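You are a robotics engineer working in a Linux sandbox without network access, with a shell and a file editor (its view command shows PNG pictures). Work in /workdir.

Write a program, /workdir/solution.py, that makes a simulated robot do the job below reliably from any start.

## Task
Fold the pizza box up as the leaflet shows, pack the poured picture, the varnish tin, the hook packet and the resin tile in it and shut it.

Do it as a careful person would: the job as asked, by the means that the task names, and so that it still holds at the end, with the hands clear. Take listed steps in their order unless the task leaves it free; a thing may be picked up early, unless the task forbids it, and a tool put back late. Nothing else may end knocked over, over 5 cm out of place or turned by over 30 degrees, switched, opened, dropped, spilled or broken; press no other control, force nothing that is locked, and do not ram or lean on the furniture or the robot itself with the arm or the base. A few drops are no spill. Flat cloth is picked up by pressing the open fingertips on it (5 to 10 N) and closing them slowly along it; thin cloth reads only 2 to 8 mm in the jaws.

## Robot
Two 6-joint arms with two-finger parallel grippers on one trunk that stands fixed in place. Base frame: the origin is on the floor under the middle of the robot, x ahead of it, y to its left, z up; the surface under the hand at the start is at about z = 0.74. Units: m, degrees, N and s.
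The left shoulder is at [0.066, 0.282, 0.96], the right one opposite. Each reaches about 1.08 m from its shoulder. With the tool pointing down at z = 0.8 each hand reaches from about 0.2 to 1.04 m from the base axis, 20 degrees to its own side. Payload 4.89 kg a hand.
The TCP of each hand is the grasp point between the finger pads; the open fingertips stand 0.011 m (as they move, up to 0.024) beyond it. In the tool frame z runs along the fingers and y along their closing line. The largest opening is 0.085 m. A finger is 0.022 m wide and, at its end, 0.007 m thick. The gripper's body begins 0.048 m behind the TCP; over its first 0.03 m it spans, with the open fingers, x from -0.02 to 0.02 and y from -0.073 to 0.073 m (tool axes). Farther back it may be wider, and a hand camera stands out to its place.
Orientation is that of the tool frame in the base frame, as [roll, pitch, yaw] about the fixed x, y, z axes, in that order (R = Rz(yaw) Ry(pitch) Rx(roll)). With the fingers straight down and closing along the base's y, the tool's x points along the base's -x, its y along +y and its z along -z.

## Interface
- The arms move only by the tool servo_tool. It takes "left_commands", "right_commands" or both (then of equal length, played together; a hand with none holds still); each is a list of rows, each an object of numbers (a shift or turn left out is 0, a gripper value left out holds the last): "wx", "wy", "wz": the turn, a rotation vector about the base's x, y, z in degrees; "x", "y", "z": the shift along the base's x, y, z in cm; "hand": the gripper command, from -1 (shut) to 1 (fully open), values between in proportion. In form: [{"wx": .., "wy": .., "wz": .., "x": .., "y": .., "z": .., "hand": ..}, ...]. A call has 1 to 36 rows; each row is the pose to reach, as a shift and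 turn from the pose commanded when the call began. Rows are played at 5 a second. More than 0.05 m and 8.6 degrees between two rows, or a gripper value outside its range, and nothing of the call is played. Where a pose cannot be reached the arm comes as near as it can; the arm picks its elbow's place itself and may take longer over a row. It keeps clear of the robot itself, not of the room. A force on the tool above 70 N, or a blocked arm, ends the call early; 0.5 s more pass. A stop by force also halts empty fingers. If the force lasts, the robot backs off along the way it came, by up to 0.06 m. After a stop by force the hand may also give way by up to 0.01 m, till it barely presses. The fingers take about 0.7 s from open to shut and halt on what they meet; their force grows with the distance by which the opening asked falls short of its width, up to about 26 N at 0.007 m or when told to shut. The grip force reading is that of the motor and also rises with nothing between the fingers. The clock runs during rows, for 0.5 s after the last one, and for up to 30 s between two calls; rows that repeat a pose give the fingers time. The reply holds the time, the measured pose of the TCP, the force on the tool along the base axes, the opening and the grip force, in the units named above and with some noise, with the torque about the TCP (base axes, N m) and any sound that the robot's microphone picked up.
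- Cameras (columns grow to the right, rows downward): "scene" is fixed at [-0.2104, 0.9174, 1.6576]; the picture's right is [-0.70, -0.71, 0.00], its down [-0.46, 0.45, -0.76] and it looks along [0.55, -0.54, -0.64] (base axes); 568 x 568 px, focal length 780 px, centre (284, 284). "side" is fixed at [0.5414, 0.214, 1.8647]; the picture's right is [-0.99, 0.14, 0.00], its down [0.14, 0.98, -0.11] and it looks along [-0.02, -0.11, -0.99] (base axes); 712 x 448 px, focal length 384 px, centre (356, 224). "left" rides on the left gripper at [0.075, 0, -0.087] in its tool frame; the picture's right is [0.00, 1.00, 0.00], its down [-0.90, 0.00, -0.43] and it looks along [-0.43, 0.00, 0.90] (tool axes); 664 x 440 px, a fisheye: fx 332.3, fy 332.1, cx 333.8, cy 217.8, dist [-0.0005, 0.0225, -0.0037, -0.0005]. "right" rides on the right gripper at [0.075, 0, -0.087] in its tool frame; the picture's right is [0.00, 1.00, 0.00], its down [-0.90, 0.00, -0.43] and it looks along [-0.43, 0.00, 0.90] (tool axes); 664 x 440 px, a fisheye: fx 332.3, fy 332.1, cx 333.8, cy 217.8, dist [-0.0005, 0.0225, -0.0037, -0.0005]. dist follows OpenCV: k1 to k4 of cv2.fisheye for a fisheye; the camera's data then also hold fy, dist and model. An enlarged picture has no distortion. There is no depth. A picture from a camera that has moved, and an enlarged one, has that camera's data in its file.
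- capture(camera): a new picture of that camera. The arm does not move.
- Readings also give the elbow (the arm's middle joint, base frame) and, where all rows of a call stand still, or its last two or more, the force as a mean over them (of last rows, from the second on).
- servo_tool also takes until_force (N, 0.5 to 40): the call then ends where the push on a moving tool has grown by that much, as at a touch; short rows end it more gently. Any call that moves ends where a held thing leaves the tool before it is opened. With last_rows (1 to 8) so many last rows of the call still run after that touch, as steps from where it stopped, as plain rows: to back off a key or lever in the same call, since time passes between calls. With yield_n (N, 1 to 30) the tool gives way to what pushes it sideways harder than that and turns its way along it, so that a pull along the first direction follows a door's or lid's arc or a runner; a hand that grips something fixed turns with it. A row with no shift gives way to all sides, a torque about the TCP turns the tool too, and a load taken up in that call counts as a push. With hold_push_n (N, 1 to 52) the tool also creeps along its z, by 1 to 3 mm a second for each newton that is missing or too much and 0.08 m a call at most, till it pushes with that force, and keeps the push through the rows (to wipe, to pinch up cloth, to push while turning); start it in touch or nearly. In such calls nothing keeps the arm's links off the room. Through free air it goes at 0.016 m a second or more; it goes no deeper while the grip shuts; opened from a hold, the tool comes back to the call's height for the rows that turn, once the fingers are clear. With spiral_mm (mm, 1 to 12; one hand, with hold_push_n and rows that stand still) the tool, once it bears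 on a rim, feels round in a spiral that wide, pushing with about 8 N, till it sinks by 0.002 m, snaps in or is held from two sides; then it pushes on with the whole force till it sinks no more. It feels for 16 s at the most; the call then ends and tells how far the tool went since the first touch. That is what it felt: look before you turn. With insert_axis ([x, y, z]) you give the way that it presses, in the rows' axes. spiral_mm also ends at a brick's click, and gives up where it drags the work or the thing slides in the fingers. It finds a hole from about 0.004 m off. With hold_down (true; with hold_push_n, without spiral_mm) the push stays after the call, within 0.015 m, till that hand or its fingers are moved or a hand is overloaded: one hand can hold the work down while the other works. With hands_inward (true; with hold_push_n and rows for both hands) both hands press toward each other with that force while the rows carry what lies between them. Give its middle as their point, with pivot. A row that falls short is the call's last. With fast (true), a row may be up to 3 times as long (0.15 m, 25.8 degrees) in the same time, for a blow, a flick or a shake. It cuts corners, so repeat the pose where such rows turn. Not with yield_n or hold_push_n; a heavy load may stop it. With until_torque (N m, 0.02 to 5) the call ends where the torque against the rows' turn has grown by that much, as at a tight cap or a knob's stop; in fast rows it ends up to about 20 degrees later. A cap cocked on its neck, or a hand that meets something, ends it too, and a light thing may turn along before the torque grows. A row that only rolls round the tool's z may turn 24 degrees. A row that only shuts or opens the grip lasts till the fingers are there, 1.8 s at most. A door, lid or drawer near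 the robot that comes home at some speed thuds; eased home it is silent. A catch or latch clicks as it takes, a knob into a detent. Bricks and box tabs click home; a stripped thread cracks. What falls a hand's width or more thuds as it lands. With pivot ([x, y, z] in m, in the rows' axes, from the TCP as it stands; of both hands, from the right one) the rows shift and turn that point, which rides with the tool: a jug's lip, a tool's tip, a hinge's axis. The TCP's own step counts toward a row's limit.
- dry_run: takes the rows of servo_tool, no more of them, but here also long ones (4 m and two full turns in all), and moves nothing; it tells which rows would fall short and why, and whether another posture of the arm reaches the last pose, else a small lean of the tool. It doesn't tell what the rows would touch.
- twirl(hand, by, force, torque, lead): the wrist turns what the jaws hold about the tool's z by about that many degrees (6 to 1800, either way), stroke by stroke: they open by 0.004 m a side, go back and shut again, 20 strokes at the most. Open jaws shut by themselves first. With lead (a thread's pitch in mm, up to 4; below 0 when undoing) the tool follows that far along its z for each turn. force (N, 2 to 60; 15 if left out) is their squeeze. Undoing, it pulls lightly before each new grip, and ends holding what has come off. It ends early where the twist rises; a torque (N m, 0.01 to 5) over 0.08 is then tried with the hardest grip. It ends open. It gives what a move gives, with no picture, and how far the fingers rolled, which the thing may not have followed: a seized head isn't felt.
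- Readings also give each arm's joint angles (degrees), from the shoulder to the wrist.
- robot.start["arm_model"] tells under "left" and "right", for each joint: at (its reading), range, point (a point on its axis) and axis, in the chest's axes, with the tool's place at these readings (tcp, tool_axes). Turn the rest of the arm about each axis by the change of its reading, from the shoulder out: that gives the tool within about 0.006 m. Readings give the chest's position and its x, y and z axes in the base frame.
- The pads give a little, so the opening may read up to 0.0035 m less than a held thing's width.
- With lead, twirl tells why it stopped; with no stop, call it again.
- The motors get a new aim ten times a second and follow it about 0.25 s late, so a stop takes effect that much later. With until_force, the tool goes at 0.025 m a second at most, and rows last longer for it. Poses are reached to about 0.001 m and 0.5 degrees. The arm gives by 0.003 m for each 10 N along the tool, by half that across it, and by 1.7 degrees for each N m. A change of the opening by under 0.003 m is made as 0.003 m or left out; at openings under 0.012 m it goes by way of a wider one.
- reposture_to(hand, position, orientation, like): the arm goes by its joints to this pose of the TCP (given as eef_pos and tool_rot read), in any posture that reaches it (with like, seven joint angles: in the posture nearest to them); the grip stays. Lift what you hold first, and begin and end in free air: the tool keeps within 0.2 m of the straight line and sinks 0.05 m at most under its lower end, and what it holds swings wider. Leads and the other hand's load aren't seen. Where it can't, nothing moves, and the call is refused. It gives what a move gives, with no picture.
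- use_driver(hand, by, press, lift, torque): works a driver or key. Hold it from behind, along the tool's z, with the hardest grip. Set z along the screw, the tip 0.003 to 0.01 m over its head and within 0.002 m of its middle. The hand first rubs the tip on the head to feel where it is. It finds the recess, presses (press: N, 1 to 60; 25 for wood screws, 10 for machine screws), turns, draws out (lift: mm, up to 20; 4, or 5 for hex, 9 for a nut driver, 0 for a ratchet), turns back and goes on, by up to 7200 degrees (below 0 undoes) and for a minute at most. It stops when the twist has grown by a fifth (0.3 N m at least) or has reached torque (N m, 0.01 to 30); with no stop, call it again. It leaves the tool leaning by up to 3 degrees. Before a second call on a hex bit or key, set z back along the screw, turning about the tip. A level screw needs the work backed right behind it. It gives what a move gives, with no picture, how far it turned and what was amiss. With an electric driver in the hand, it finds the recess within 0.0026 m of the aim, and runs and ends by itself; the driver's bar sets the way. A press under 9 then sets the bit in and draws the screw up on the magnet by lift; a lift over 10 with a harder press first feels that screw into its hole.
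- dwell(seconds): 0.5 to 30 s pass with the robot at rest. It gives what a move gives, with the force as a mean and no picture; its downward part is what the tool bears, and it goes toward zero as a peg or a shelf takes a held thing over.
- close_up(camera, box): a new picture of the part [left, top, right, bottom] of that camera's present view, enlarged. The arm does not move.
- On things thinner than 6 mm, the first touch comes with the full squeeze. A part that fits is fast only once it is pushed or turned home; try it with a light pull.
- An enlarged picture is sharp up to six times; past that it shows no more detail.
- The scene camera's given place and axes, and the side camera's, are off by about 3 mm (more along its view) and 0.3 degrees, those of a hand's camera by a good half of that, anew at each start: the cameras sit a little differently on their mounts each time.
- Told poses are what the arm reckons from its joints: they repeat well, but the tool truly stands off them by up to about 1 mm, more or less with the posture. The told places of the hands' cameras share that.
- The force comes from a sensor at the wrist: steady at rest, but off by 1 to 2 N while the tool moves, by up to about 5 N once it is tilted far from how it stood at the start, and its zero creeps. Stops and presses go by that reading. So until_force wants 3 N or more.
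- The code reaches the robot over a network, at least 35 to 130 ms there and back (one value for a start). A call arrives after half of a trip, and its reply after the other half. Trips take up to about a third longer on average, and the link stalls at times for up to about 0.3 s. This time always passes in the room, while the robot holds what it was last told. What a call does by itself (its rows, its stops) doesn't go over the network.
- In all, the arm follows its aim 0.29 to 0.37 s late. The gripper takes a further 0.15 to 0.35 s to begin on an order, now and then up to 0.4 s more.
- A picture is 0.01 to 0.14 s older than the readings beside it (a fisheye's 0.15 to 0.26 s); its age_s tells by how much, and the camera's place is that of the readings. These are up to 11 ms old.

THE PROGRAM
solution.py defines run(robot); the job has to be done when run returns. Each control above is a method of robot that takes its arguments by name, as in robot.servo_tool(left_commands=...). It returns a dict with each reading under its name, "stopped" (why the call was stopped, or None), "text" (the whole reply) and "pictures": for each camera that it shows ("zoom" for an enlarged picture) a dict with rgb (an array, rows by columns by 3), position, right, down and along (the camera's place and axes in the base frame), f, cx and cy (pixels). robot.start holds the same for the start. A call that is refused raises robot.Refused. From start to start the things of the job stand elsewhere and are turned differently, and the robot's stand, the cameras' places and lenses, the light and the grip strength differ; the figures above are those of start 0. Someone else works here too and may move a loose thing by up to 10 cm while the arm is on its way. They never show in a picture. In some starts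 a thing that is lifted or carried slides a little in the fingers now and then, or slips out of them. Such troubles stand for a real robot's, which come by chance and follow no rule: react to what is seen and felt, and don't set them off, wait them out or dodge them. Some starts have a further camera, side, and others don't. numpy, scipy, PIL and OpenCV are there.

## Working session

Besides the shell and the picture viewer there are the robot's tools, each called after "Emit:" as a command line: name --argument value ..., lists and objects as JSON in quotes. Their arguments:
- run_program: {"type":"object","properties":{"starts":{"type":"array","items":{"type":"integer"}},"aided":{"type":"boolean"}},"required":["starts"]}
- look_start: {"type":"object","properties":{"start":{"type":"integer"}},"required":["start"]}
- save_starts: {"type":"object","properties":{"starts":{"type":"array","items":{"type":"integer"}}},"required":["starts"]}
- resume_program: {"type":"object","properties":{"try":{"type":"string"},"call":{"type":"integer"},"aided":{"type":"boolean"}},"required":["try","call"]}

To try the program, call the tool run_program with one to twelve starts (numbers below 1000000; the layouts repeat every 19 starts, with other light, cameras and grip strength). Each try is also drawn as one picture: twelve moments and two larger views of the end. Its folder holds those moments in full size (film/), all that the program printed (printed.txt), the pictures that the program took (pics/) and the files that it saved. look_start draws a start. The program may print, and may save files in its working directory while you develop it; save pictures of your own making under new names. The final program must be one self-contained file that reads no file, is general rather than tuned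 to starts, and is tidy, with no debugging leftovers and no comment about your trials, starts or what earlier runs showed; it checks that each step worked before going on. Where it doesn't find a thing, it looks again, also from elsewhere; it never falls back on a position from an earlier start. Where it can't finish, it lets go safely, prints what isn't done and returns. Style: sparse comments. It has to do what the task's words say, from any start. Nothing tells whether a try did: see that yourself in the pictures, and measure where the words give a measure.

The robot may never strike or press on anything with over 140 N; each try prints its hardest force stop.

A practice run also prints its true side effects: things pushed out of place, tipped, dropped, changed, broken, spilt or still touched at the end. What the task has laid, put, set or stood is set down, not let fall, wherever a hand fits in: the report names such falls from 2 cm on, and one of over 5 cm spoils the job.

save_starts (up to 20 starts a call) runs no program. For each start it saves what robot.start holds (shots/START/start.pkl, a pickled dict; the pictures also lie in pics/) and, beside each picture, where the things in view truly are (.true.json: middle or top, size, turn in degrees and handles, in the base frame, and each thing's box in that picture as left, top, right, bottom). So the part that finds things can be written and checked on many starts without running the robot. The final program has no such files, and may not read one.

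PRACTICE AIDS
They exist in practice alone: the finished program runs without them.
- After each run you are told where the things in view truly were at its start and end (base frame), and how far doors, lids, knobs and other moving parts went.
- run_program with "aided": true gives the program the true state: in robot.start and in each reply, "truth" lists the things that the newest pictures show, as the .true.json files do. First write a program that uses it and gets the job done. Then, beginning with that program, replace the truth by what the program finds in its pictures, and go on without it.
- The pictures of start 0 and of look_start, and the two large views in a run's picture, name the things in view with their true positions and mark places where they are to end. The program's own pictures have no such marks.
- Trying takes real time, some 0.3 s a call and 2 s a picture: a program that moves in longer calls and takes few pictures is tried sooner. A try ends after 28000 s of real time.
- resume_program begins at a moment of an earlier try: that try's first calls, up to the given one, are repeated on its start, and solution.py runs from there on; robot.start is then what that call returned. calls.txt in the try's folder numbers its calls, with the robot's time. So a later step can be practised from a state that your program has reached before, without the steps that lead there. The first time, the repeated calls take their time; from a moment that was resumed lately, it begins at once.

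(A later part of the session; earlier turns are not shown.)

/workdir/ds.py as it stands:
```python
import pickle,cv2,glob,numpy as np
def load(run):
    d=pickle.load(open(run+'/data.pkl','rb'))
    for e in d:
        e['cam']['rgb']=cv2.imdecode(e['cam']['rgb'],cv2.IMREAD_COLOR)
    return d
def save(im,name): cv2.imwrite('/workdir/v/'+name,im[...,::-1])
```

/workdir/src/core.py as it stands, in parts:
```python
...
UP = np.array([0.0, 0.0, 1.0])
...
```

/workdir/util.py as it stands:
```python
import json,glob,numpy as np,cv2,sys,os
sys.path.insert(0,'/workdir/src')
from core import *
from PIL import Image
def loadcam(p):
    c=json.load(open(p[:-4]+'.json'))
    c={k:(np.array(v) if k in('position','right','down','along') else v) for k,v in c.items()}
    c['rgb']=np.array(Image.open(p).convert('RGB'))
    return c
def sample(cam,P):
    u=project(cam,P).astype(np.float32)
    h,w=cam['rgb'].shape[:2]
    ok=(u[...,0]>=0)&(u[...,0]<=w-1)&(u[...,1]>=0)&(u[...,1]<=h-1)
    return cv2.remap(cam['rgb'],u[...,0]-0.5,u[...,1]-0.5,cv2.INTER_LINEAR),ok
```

View /workdir/v/sv0.jpg

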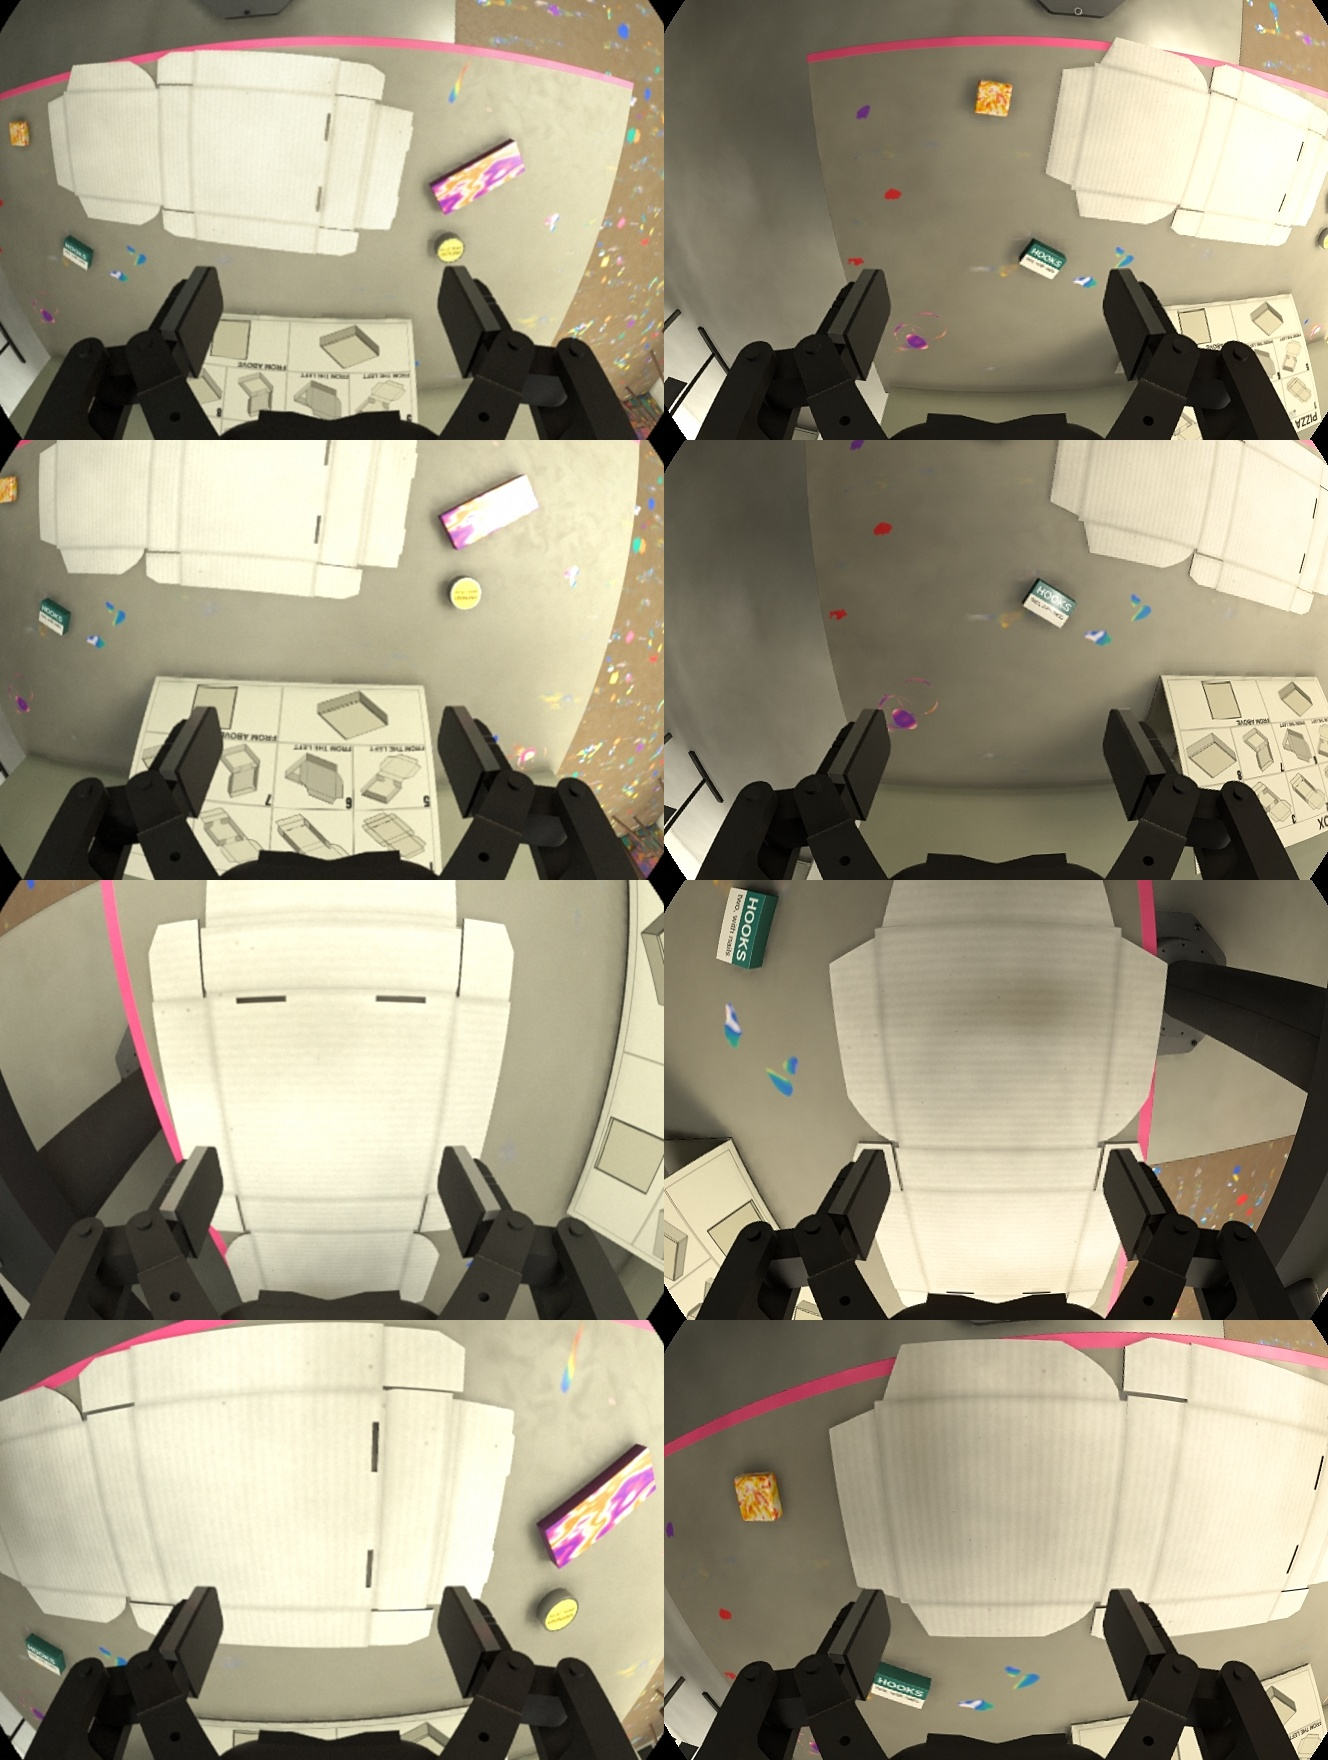

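```bash
cd /workdir && python3 -c "
from ds import *
rows=[]
for s in (3,8,13,15,18,21,31):
    d=load(f'runs/032_start{s}')
    rows.append(np.hstack([cv2.resize(d[i]['cam']['rgb'],(498,330),interpolation=cv2.INTER_AREA) for i in range(4)]))
save(np.vstack(rows),'m.jpg')
"
```

```text
(no output)
```

View /workdir/v/m.jpg

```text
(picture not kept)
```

```bash
cd /workdir && cat > tab.py <<'E'
from util import *
import pickle
def pinkness(rgb):
    r, g, b = np.moveaxis(rgb.astype(np.float32) + 5, -1, 0)
    return (r > 1.25 * g) & (b > 1.05 * g) & (r > 1.05 * b)
xs=np.arange(0.3,0.7,0.002)
X,Y=np.meshgrid(xs,np.arange(-0.6,0.6,0.004),indexing='ij')
out={}
for s in range(19):
    d=pickle.load(open(f'shots/{s}/start.pkl','rb'))['pictures']
    n=0
    for c in d:
        im,ok=sample(d[c],np.stack([X,Y,0*X+0.74],-1)); n=n+(pinkness(im)&ok).sum(1)
    edge=xs[np.argmax(np.convolve(n,np.ones(5),'same'))]-0.007
    T={}
    for f in glob.glob(f'shots/{s}/**/*.true.json',recursive=True):
        j=json.load(open(f)); j=j if isinstance(j,list) else j.get('things',j)
        for t in j: T[t['name']]=t
    b=T['pizza box']; c=np.array(b['centre']); a=np.radians(b['yaw']); v=np.array([-np.sin(a),np.cos(a),0]); u=np.cross(v,UP); u*=np.sign(u[0])
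    xf=(c-v*.165)[0]-edge; xl=(c+v*.333)[0]-edge
    it=' '.join(f"{n.split()[-1][:3]}({T[n]['centre'][0]-edge:.2f},{T[n]['centre'][1]:.2f})" for n in ('poured picture','varnish tin','hook packet','resin tile') if n in T)
    print(s,f'edge {edge:.3f} c({c[0]-edge:.3f},{c[1]:.3f}) yaw {b["yaw"]:.0f} F {xf:.3f} L {xl:.3f}',it, [n for n in T if 'pizza' not in n and n not in ('poured picture','varnish tin','hook packet','resin tile')], list(d))
    out[s]=dict(edge=edge,T=T)
pickle.dump(out,open('layouts.pkl','wb'))
E
python3 tab.py
```

```text
0 edge 0.377 c(0.159,0.169) yaw 173 F 0.179 L 0.118 pic(0.18,0.48) tin(0.30,0.45) pac(0.32,-0.20) til(0.08,-0.27) [] ['scene', 'right', 'left', 'side']
1 edge 0.379 c(0.193,0.042) yaw -168 F 0.159 L 0.262 pic(0.31,0.34) tin(0.17,0.34) pac(0.07,-0.36) til(0.33,-0.35) [] ['scene', 'right', 'left', 'side']
2 edge 0.579 c(0.175,0.126) yaw -180 F 0.175 L 0.175 pic(0.13,0.50) tin(0.10,0.39) pac(0.20,-0.32) til(0.37,-0.25) [] ['scene', 'right', 'left', 'side']
3 edge 0.429 c(0.187,-0.046) yaw -21 F 0.128 L 0.306 pic(0.12,0.37) tin(0.06,0.20) pac(0.04,-0.24) til(0.43,-0.47) [] ['scene', 'right', 'left', 'side']
4 edge 0.429 c(0.237,-0.006) yaw 17 F 0.285 L 0.140 pic(0.38,0.38) tin(0.20,0.42) pac(0.41,-0.39) til(0.10,-0.44) [] ['scene', 'right', 'left', 'side']
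5 edge 0.379 c(0.198,0.109) yaw 174 F 0.215 L 0.163 pic(0.31,0.36) tin(0.21,0.46) pac(0.17,-0.47) til(0.22,-0.38) [] ['scene', 'right', 'left', 'side']
6 edge 0.479 c(0.230,-0.025) yaw 160 F 0.286 L 0.116 pic(0.20,0.35) tin(0.08,0.15) pac(0.13,-0.46) til(0.26,-0.40) [] ['scene', 'right', 'left', 'side']
7 edge 0.479 c(0.198,0.012) yaw 170 F 0.227 L 0.140 pic(0.38,0.38) tin(0.31,0.25) pac(0.36,-0.41) til(0.08,-0.49) [] ['scene', 'right', 'left', 'side']
8 edge 0.527 c(0.256,0.093) yaw -172 F 0.233 L 0.302 pic(0.17,0.45) tin(0.08,0.34) pac(0.35,-0.36) til(0.14,-0.45) [] ['scene', 'right', 'left', 'side']
9 edge 0.431 c(0.134,-0.011) yaw 176 F 0.146 L 0.111 pic(0.34,0.34) tin(0.06,0.25) pac(0.41,-0.32) til(0.08,-0.45) [] ['scene', 'right', 'left', 'side']
10 edge 0.579 c(0.148,-0.042) yaw -169 F 0.117 L 0.212 pic(0.31,0.25) tin(0.11,0.26) pac(0.34,-0.48) til(0.15,-0.48) [] ['scene', 'right', 'left', 'side']
11 edge 0.429 c(0.248,0.055) yaw -160 F 0.192 L 0.362 pic(0.28,0.42) tin(0.03,0.16) pac(0.14,-0.32) til(0.13,-0.44) [] ['scene', 'right', 'left', 'side']
12 edge 0.479 c(0.157,0.018) yaw 149 F 0.242 L -0.015 pic(0.21,0.41) tin(0.08,0.23) pac(0.42,-0.41) til(0.41,-0.31) [] ['scene', 'right', 'left', 'side']
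13 edge 0.525 c(0.284,0.137) yaw 178 F 0.290 L 0.272 pic(0.45,0.38) tin(0.08,0.03) pac(0.08,-0.32) til(0.31,-0.43) [] ['scene', 'right', 'left', 'side']
14 edge 0.427 c(0.252,0.044) yaw 170 F 0.281 L 0.194 pic(0.20,0.52) tin(0.43,0.46) pac(0.10,-0.36) til(0.43,-0.21) [] ['scene', 'right', 'left', 'side']
15 edge 0.379 c(0.210,0.156) yaw 154 F 0.282 L 0.064 pic(0.40,0.41) tin(0.15,0.50) pac(0.29,-0.28) til(0.48,-0.24) [] ['scene', 'right', 'left', 'side']
16 edge 0.479 c(0.197,0.068) yaw 178 F 0.203 L 0.185 pic(0.27,0.44) tin(0.13,0.40) pac(0.38,-0.26) til(0.06,-0.41) [] ['scene', 'right', 'left', 'side']
17 edge 0.479 c(0.124,0.037) yaw 179 F 0.127 L 0.118 pic(0.22,0.36) tin(0.08,0.36) pac(0.21,-0.45) til(0.35,-0.36) [] ['scene', 'right', 'left', 'side']
18 edge 0.427 c(0.228,0.112) yaw 164 F 0.273 L 0.136 pic(0.28,0.41) tin(0.07,0.53) pac(0.31,-0.31) til(0.24,-0.39) [] ['scene', 'right', 'left', 'side']
```

```bash
cd /workdir && python3 -c "
from ds import *
rows=[]
for s in (8,21,15):
    d=load(f'runs/032_start{s}')
    for k in (0,1):
        rows.append(np.hstack([cv2.resize(d[i+k]['cam']['rgb'],(498,330),interpolation=cv2.INTER_AREA) for i in (4,6,8)]))
save(np.vstack(rows),'m.jpg')
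"
```

```text
(no output)
```

View /workdir/v/m.jpg

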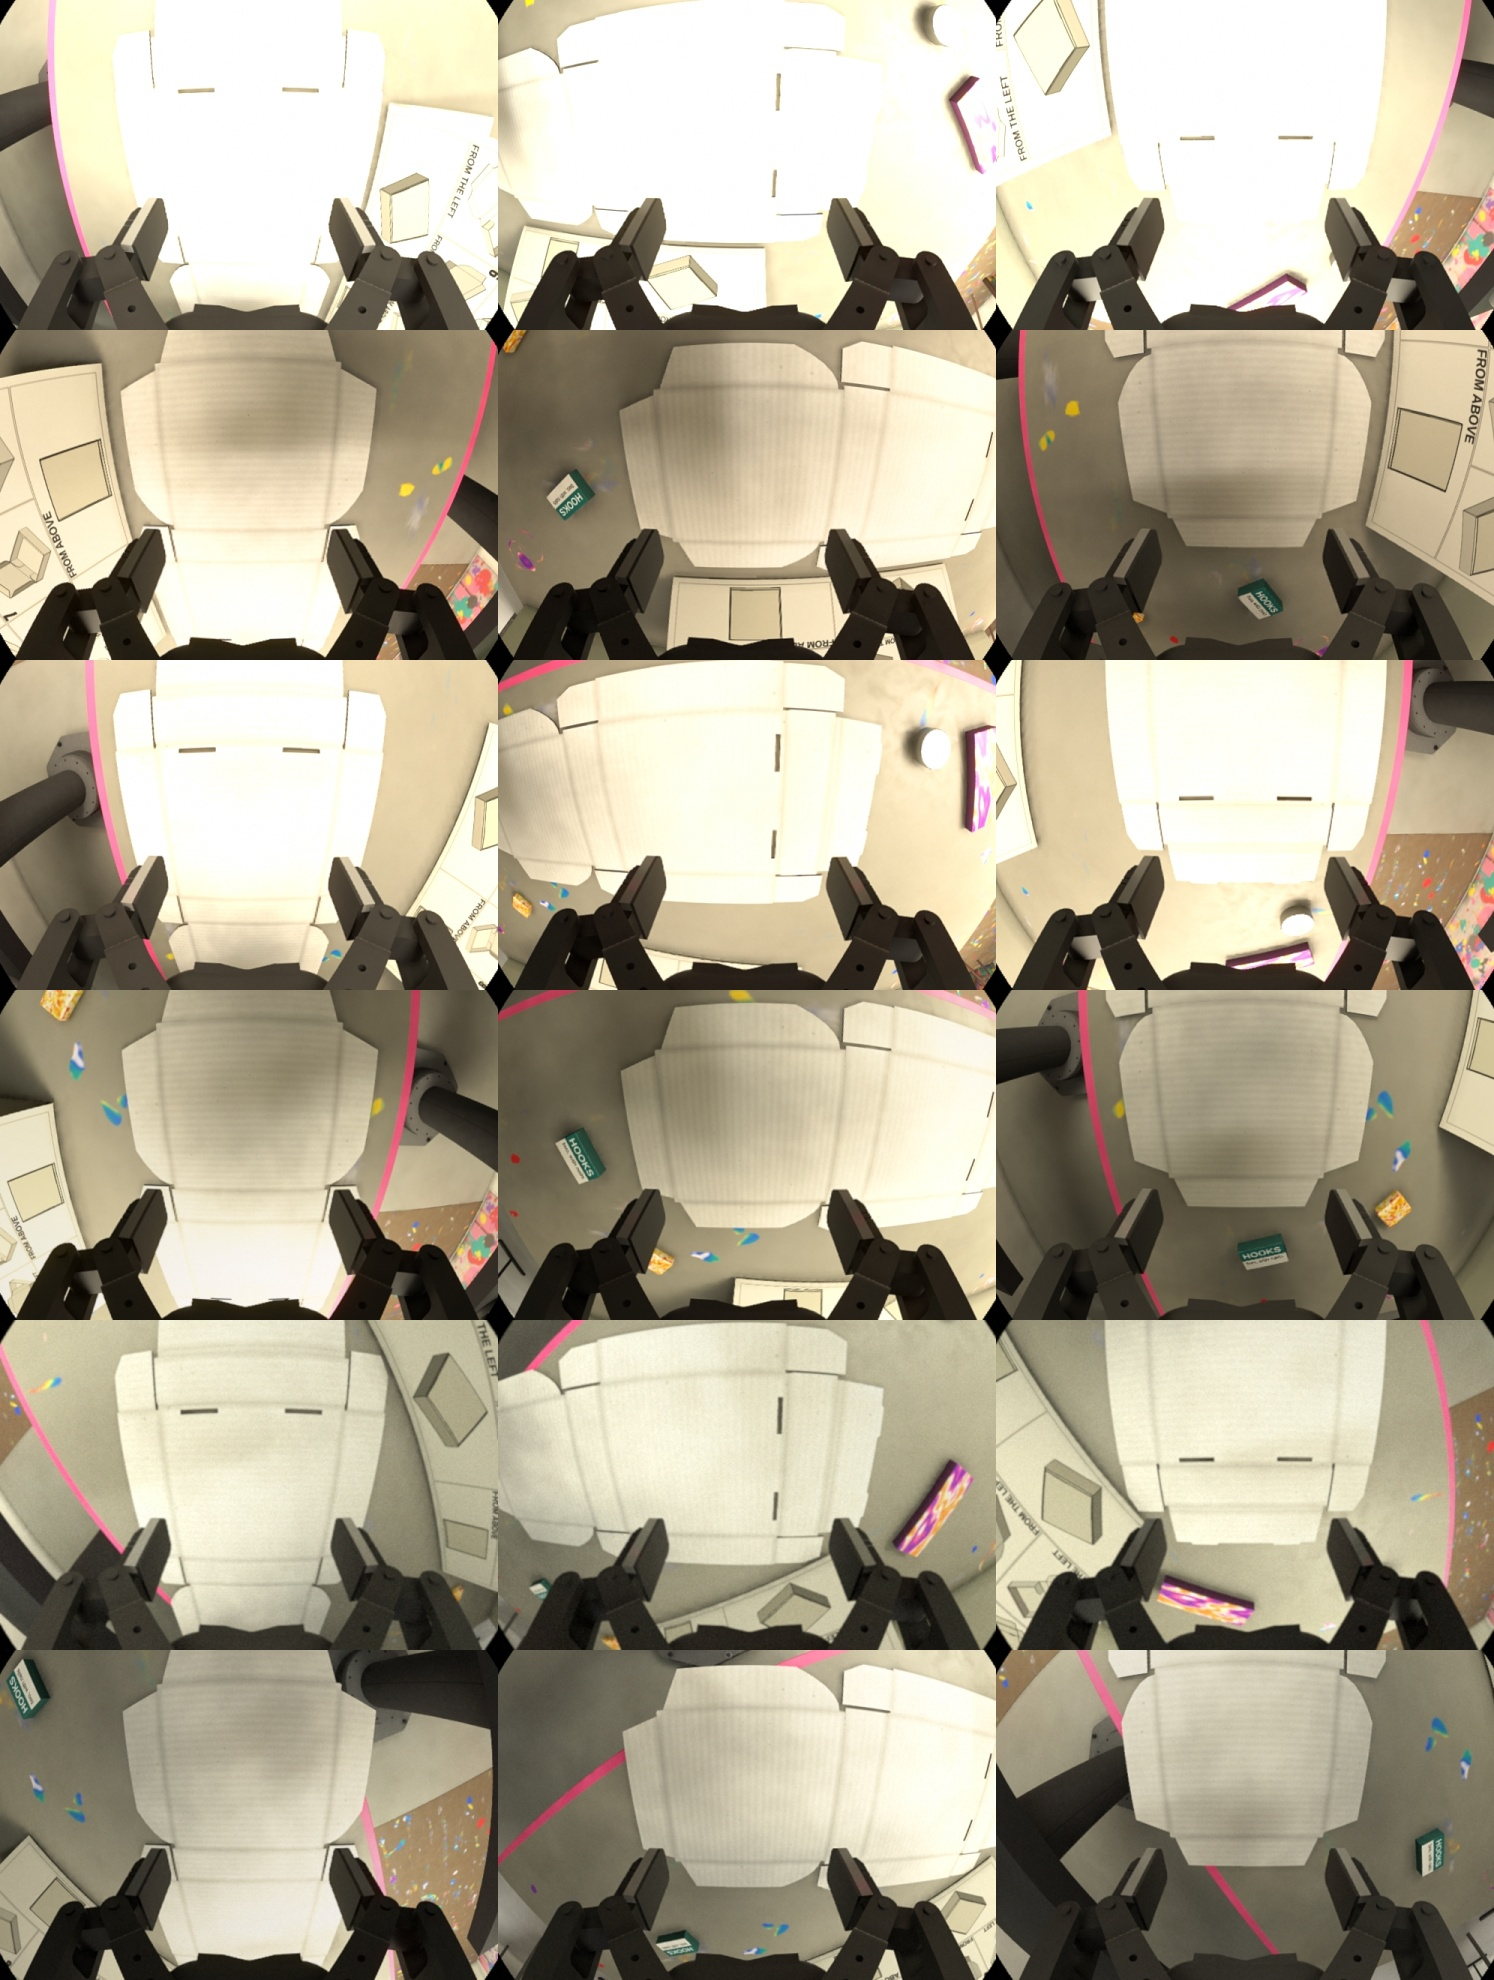

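```bash
cd /workdir && cat > top2.py <<'E'
from util import *
import pickle
Ls=pickle.load(open('layouts.pkl','rb'))
tiles=[]
for s in range(19):
    e=Ls[s]['edge']
    X,Y=np.meshgrid(np.arange(e+.72,e+.2,-0.003),np.arange(0.66,-0.66,-0.003),indexing='ij')
    P=np.stack([X,Y,0*X+0.742],-1)
    d=pickle.load(open(f'shots/{s}/start.pkl','rb'))['pictures']
    M=np.zeros(P.shape,np.uint8)
    for c in ('scene','side'):
        im,ok=sample(d[c],P); M[ok]=im[ok]
    for x in (0.4,):
        cv2.line(M,(0,int((.72-x)/0.003)),(440,int((.72-x)/0.003)),(0,255,255),1)
    for y in (-.4,-.2,0,.2,.4):
        cv2.line(M,(int((.66-y)/.003),160),(int((.66-y)/.003),175),(0,255,255),1)
    cv2.putText(M,str(s),(5,25),0,0.9,(255,0,0),2)
    tiles.append(M)
tiles.append(tiles[0]*0)
Image.fromarray(np.vstack([np.hstack(tiles[i*4:i*4+4]) for i in range(5)])).save('v/m.jpg',quality=88)
E
python3 top2.py
```

```text
(no output)
```

View /workdir/v/m.jpg

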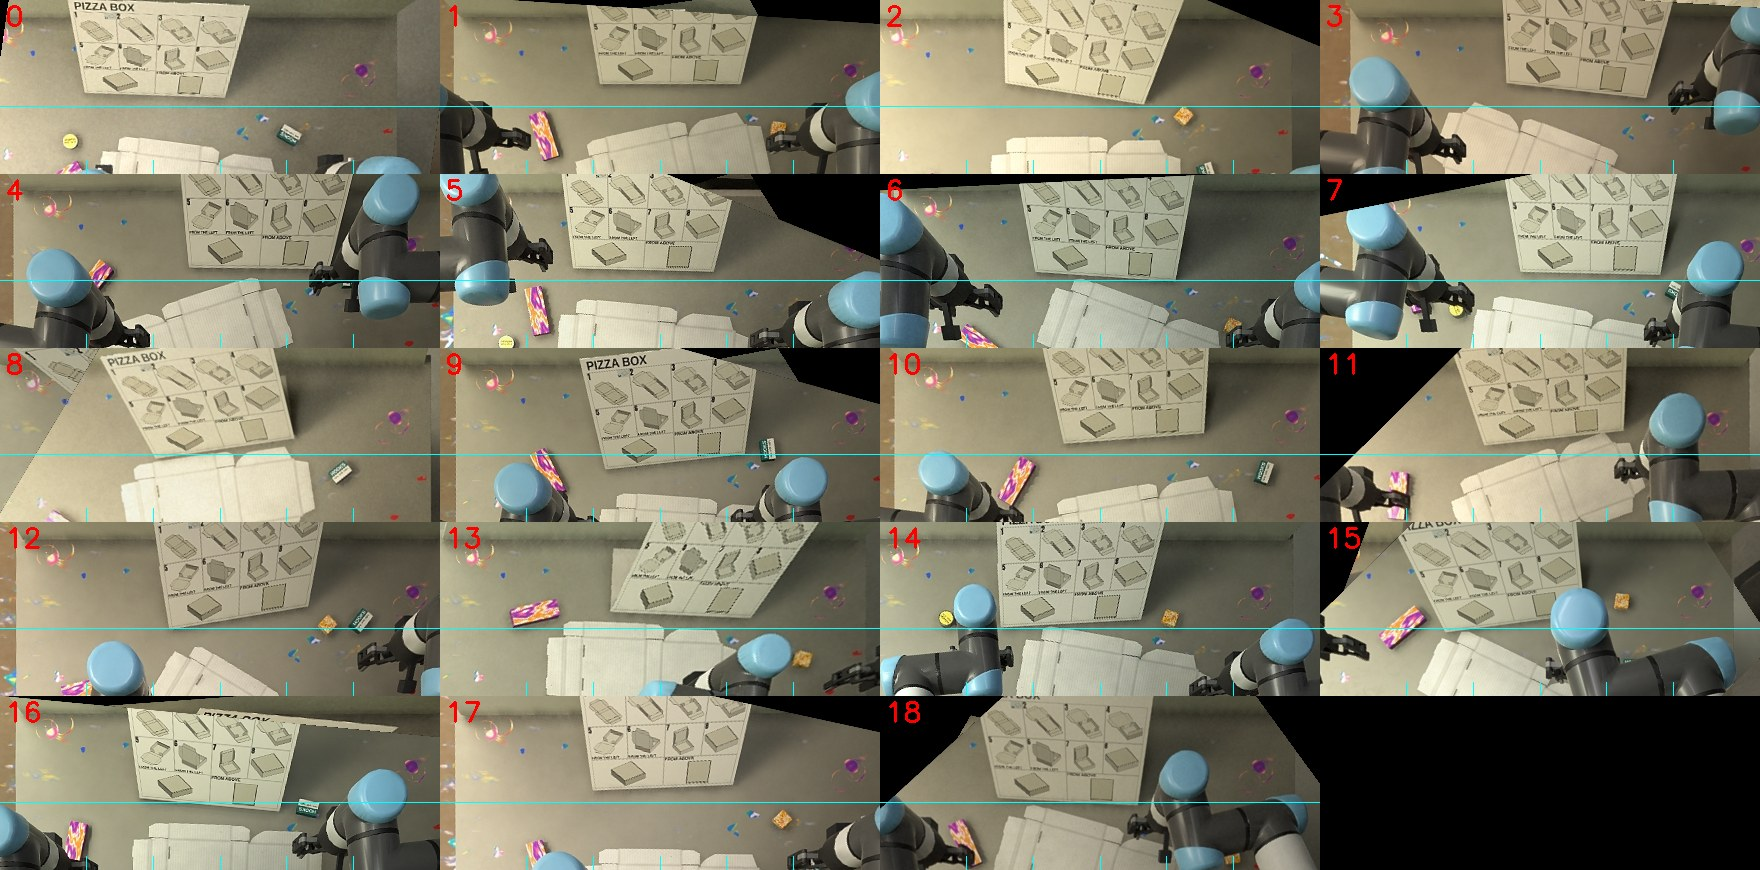

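View /workdir/start0/pics/000_scene.png

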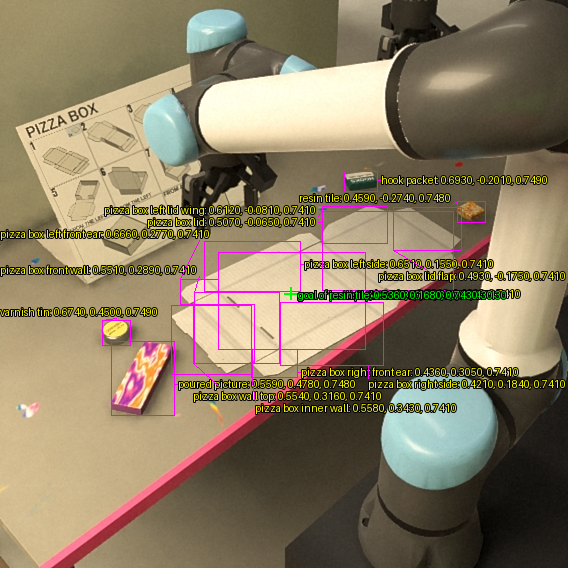

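```bash
cd /workdir && python3 -c "
import pickle,numpy as np
for s in (0,3,13):
    d=pickle.load(open(f'shots/{s}/start.pkl','rb'))
    m=d['arm_model']
    print(s,d['chest position'],d['left_eef_pos'],d['right_eef_pos'],d['left_tool_rot'],d['right_tool_rot'])
    if s==0:
        print(m['left']); print([j['range'] for j in m['right']['joints']] if 'joints' in m['right'] else m['right'].keys())
for s in range(19):
    d=pickle.load(open(f'shots/{s}/start.pkl','rb')); print(s,d['left_eef_pos'],d['right_eef_pos'],d['chest position'])
"; cat geo.py | head -60
```

```text
0 [0.0001, 0.0, 0.9601] [0.5309, 0.3083, 0.992] [0.5455, -0.1266, 1.0573] [179.9, 0.0, 180.0] [-179.9, -0.1, -179.9]
{'at': [-2.65, 0.44, 0.0, 112.21, 112.67, 90.12, -2.67], 'range': [[-170.0, 170.0], [-95.0, 112.0], [0.0, 0.0], [2.0, 164.0], [-66.0, 273.0], [-170.0, 170.0], [-175.0, 175.0]], 'point': [[0.06, 0.42, 0.0], [0.0664, 0.2821, 0.0], [0.0664, 0.2821, 0.0], [0.0636, 0.4132, 0.425], [0.425, 0.4299, 0.274], [0.4309, 0.3031, 0.274], [0.5308, 0.3079, 0.174]], 'axis': [[0.0, 0.0, -1.0], [-0.0463, 0.9989, 0.0], [0.0, 0.0, 0.0], [-0.0463, 0.9989, 0.0], [0.0463, -0.9989, 0.0], [0.9989, 0.0463, 0.0003], [-0.0002, -0.0021, 1.0]], 'slides': [False, False, False, False, False, False, False], 'tcp': [0.5308, 0.3082, 0.032], 'tool_axes': [[-1.0, 0.0002, -0.0002], [0.0002, 1.0, 0.0021], [0.0002, 0.0021, -1.0]]}
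dict_keys(['at', 'range', 'point', 'axis', 'slides', 'tcp', 'tool_axes'])
3 [-0.0, -0.0001, 0.9597] [0.5535, 0.2159, 1.0597] [0.6936, -0.3699, 0.9963] [-180.0, 0.0, -180.0] [-179.9, 0.1, -179.9]
13 [-0.0, -0.0, 0.96] [0.5274, 0.1896, 1.07] [0.6397, -0.3147, 0.9936] [180.0, 0.0, 180.0] [-180.0, 0.0, -180.0]
0 [0.5309, 0.3083, 0.992] [0.5455, -0.1266, 1.0573] [0.0001, 0.0, 0.9601]
1 [0.5971, 0.3386, 1.0393] [0.5837, -0.2777, 1.0727] [-0.0002, -0.0, 0.96]
2 [0.6301, 0.4218, 1.0292] [0.6551, -0.2293, 1.0336] [0.0001, -0.0001, 0.96]
3 [0.5535, 0.2159, 1.0597] [0.6936, -0.3699, 0.9963] [-0.0, -0.0001, 0.9597]
4 [0.5212, 0.2066, 1.0654] [0.6733, -0.276, 1.0044] [0.0, 0.0, 0.9599]
5 [0.6895, 0.3267, 1.0611] [0.5164, -0.2176, 1.0713] [0.0, 0.0, 0.9599]
6 [0.6595, 0.2483, 1.0599] [0.5963, -0.3595, 1.0187] [0.0, -0.0001, 0.9601]
7 [0.6794, 0.1758, 1.001] [0.592, -0.3406, 1.0341] [-0.0001, 0.0001, 0.96]
8 [0.5421, 0.2635, 1.0195] [0.5353, -0.1672, 1.002] [-0.0001, -0.0001, 0.96]
9 [0.5243, 0.1975, 1.037] [0.5513, -0.2332, 0.9934] [0.0003, 0.0001, 0.9601]
10 [0.661, 0.2086, 1.0417] [0.5284, -0.3527, 1.0076] [0.0, -0.0, 0.9601]
11 [0.6255, 0.3327, 0.994] [0.6697, -0.2673, 1.0583] [0.0001, 0.0001, 0.9603]
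12 [0.525, 0.1971, 1.0784] [0.6612, -0.3446, 1.0186] [0.0003, -0.0002, 0.96]
13 [0.5274, 0.1896, 1.07] [0.6397, -0.3147, 0.9936] [-0.0, -0.0, 0.96]
14 [0.6055, 0.3402, 1.0147] [0.5237, -0.1989, 1.0584] [0.0, -0.0, 0.9599]
15 [0.6186, 0.4181, 0.9875] [0.5444, -0.1359, 1.0662] [-0.0002, -0.0, 0.9601]
16 [0.5946, 0.3431, 1.0339] [0.6431, -0.2144, 1.0351] [-0.0001, 0.0, 0.9599]
17 [0.5298, 0.1834, 1.0585] [0.6144, -0.3092, 1.0443] [-0.0001, 0.0001, 0.96]
18 [0.5619, 0.3428, 1.0655] [0.6495, -0.126, 0.9923] [-0.0, 0.0001, 0.9599]
import json,glob,numpy as np
from collections import defaultdict
D=defaultdict(lambda:defaultdict(list))
for s in range(19):
    T={}
    for f in glob.glob(f'shots/{s}/pics/*.true.json'):
        for t in json.load(open(f))['things']: T[t['name']]=t
    b=T['pizza box']; 
    # refine yaw from lid flap centre
    c=np.array(b['centre']); 
    v=np.array(T['pizza box lid flap']['centre'])-c
    a=np.arctan2(v[1],v[0])-np.pi/2
    R=np.array([[np.cos(a),-np.sin(a),0],[np.sin(a),np.cos(a),0],[0,0,1]])
    for n,t in T.items():
        if 'pivot' in t:
            D[n]['c'].append(R.T@(np.array(t['centre'])-c))
            D[n]['p'].append(R.T@(np.array(t['pivot'])-c))
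            D[n]['a'].append(R.T@(np.array(t['axis'])))
            D[n]['so'].append(t['shut_open']); D[n]['now'].append([t['now']])
            if 'handles' in t: D[n]['h'].append(R.T@(np.array(t['handles'][0])-c))
np.set_printoptions(precision=4,suppress=True)
for n,d in sorted(D.items()):
    print(n,len(d['c']),{k:np.mean(v,0) for k,v in d.items()})
```

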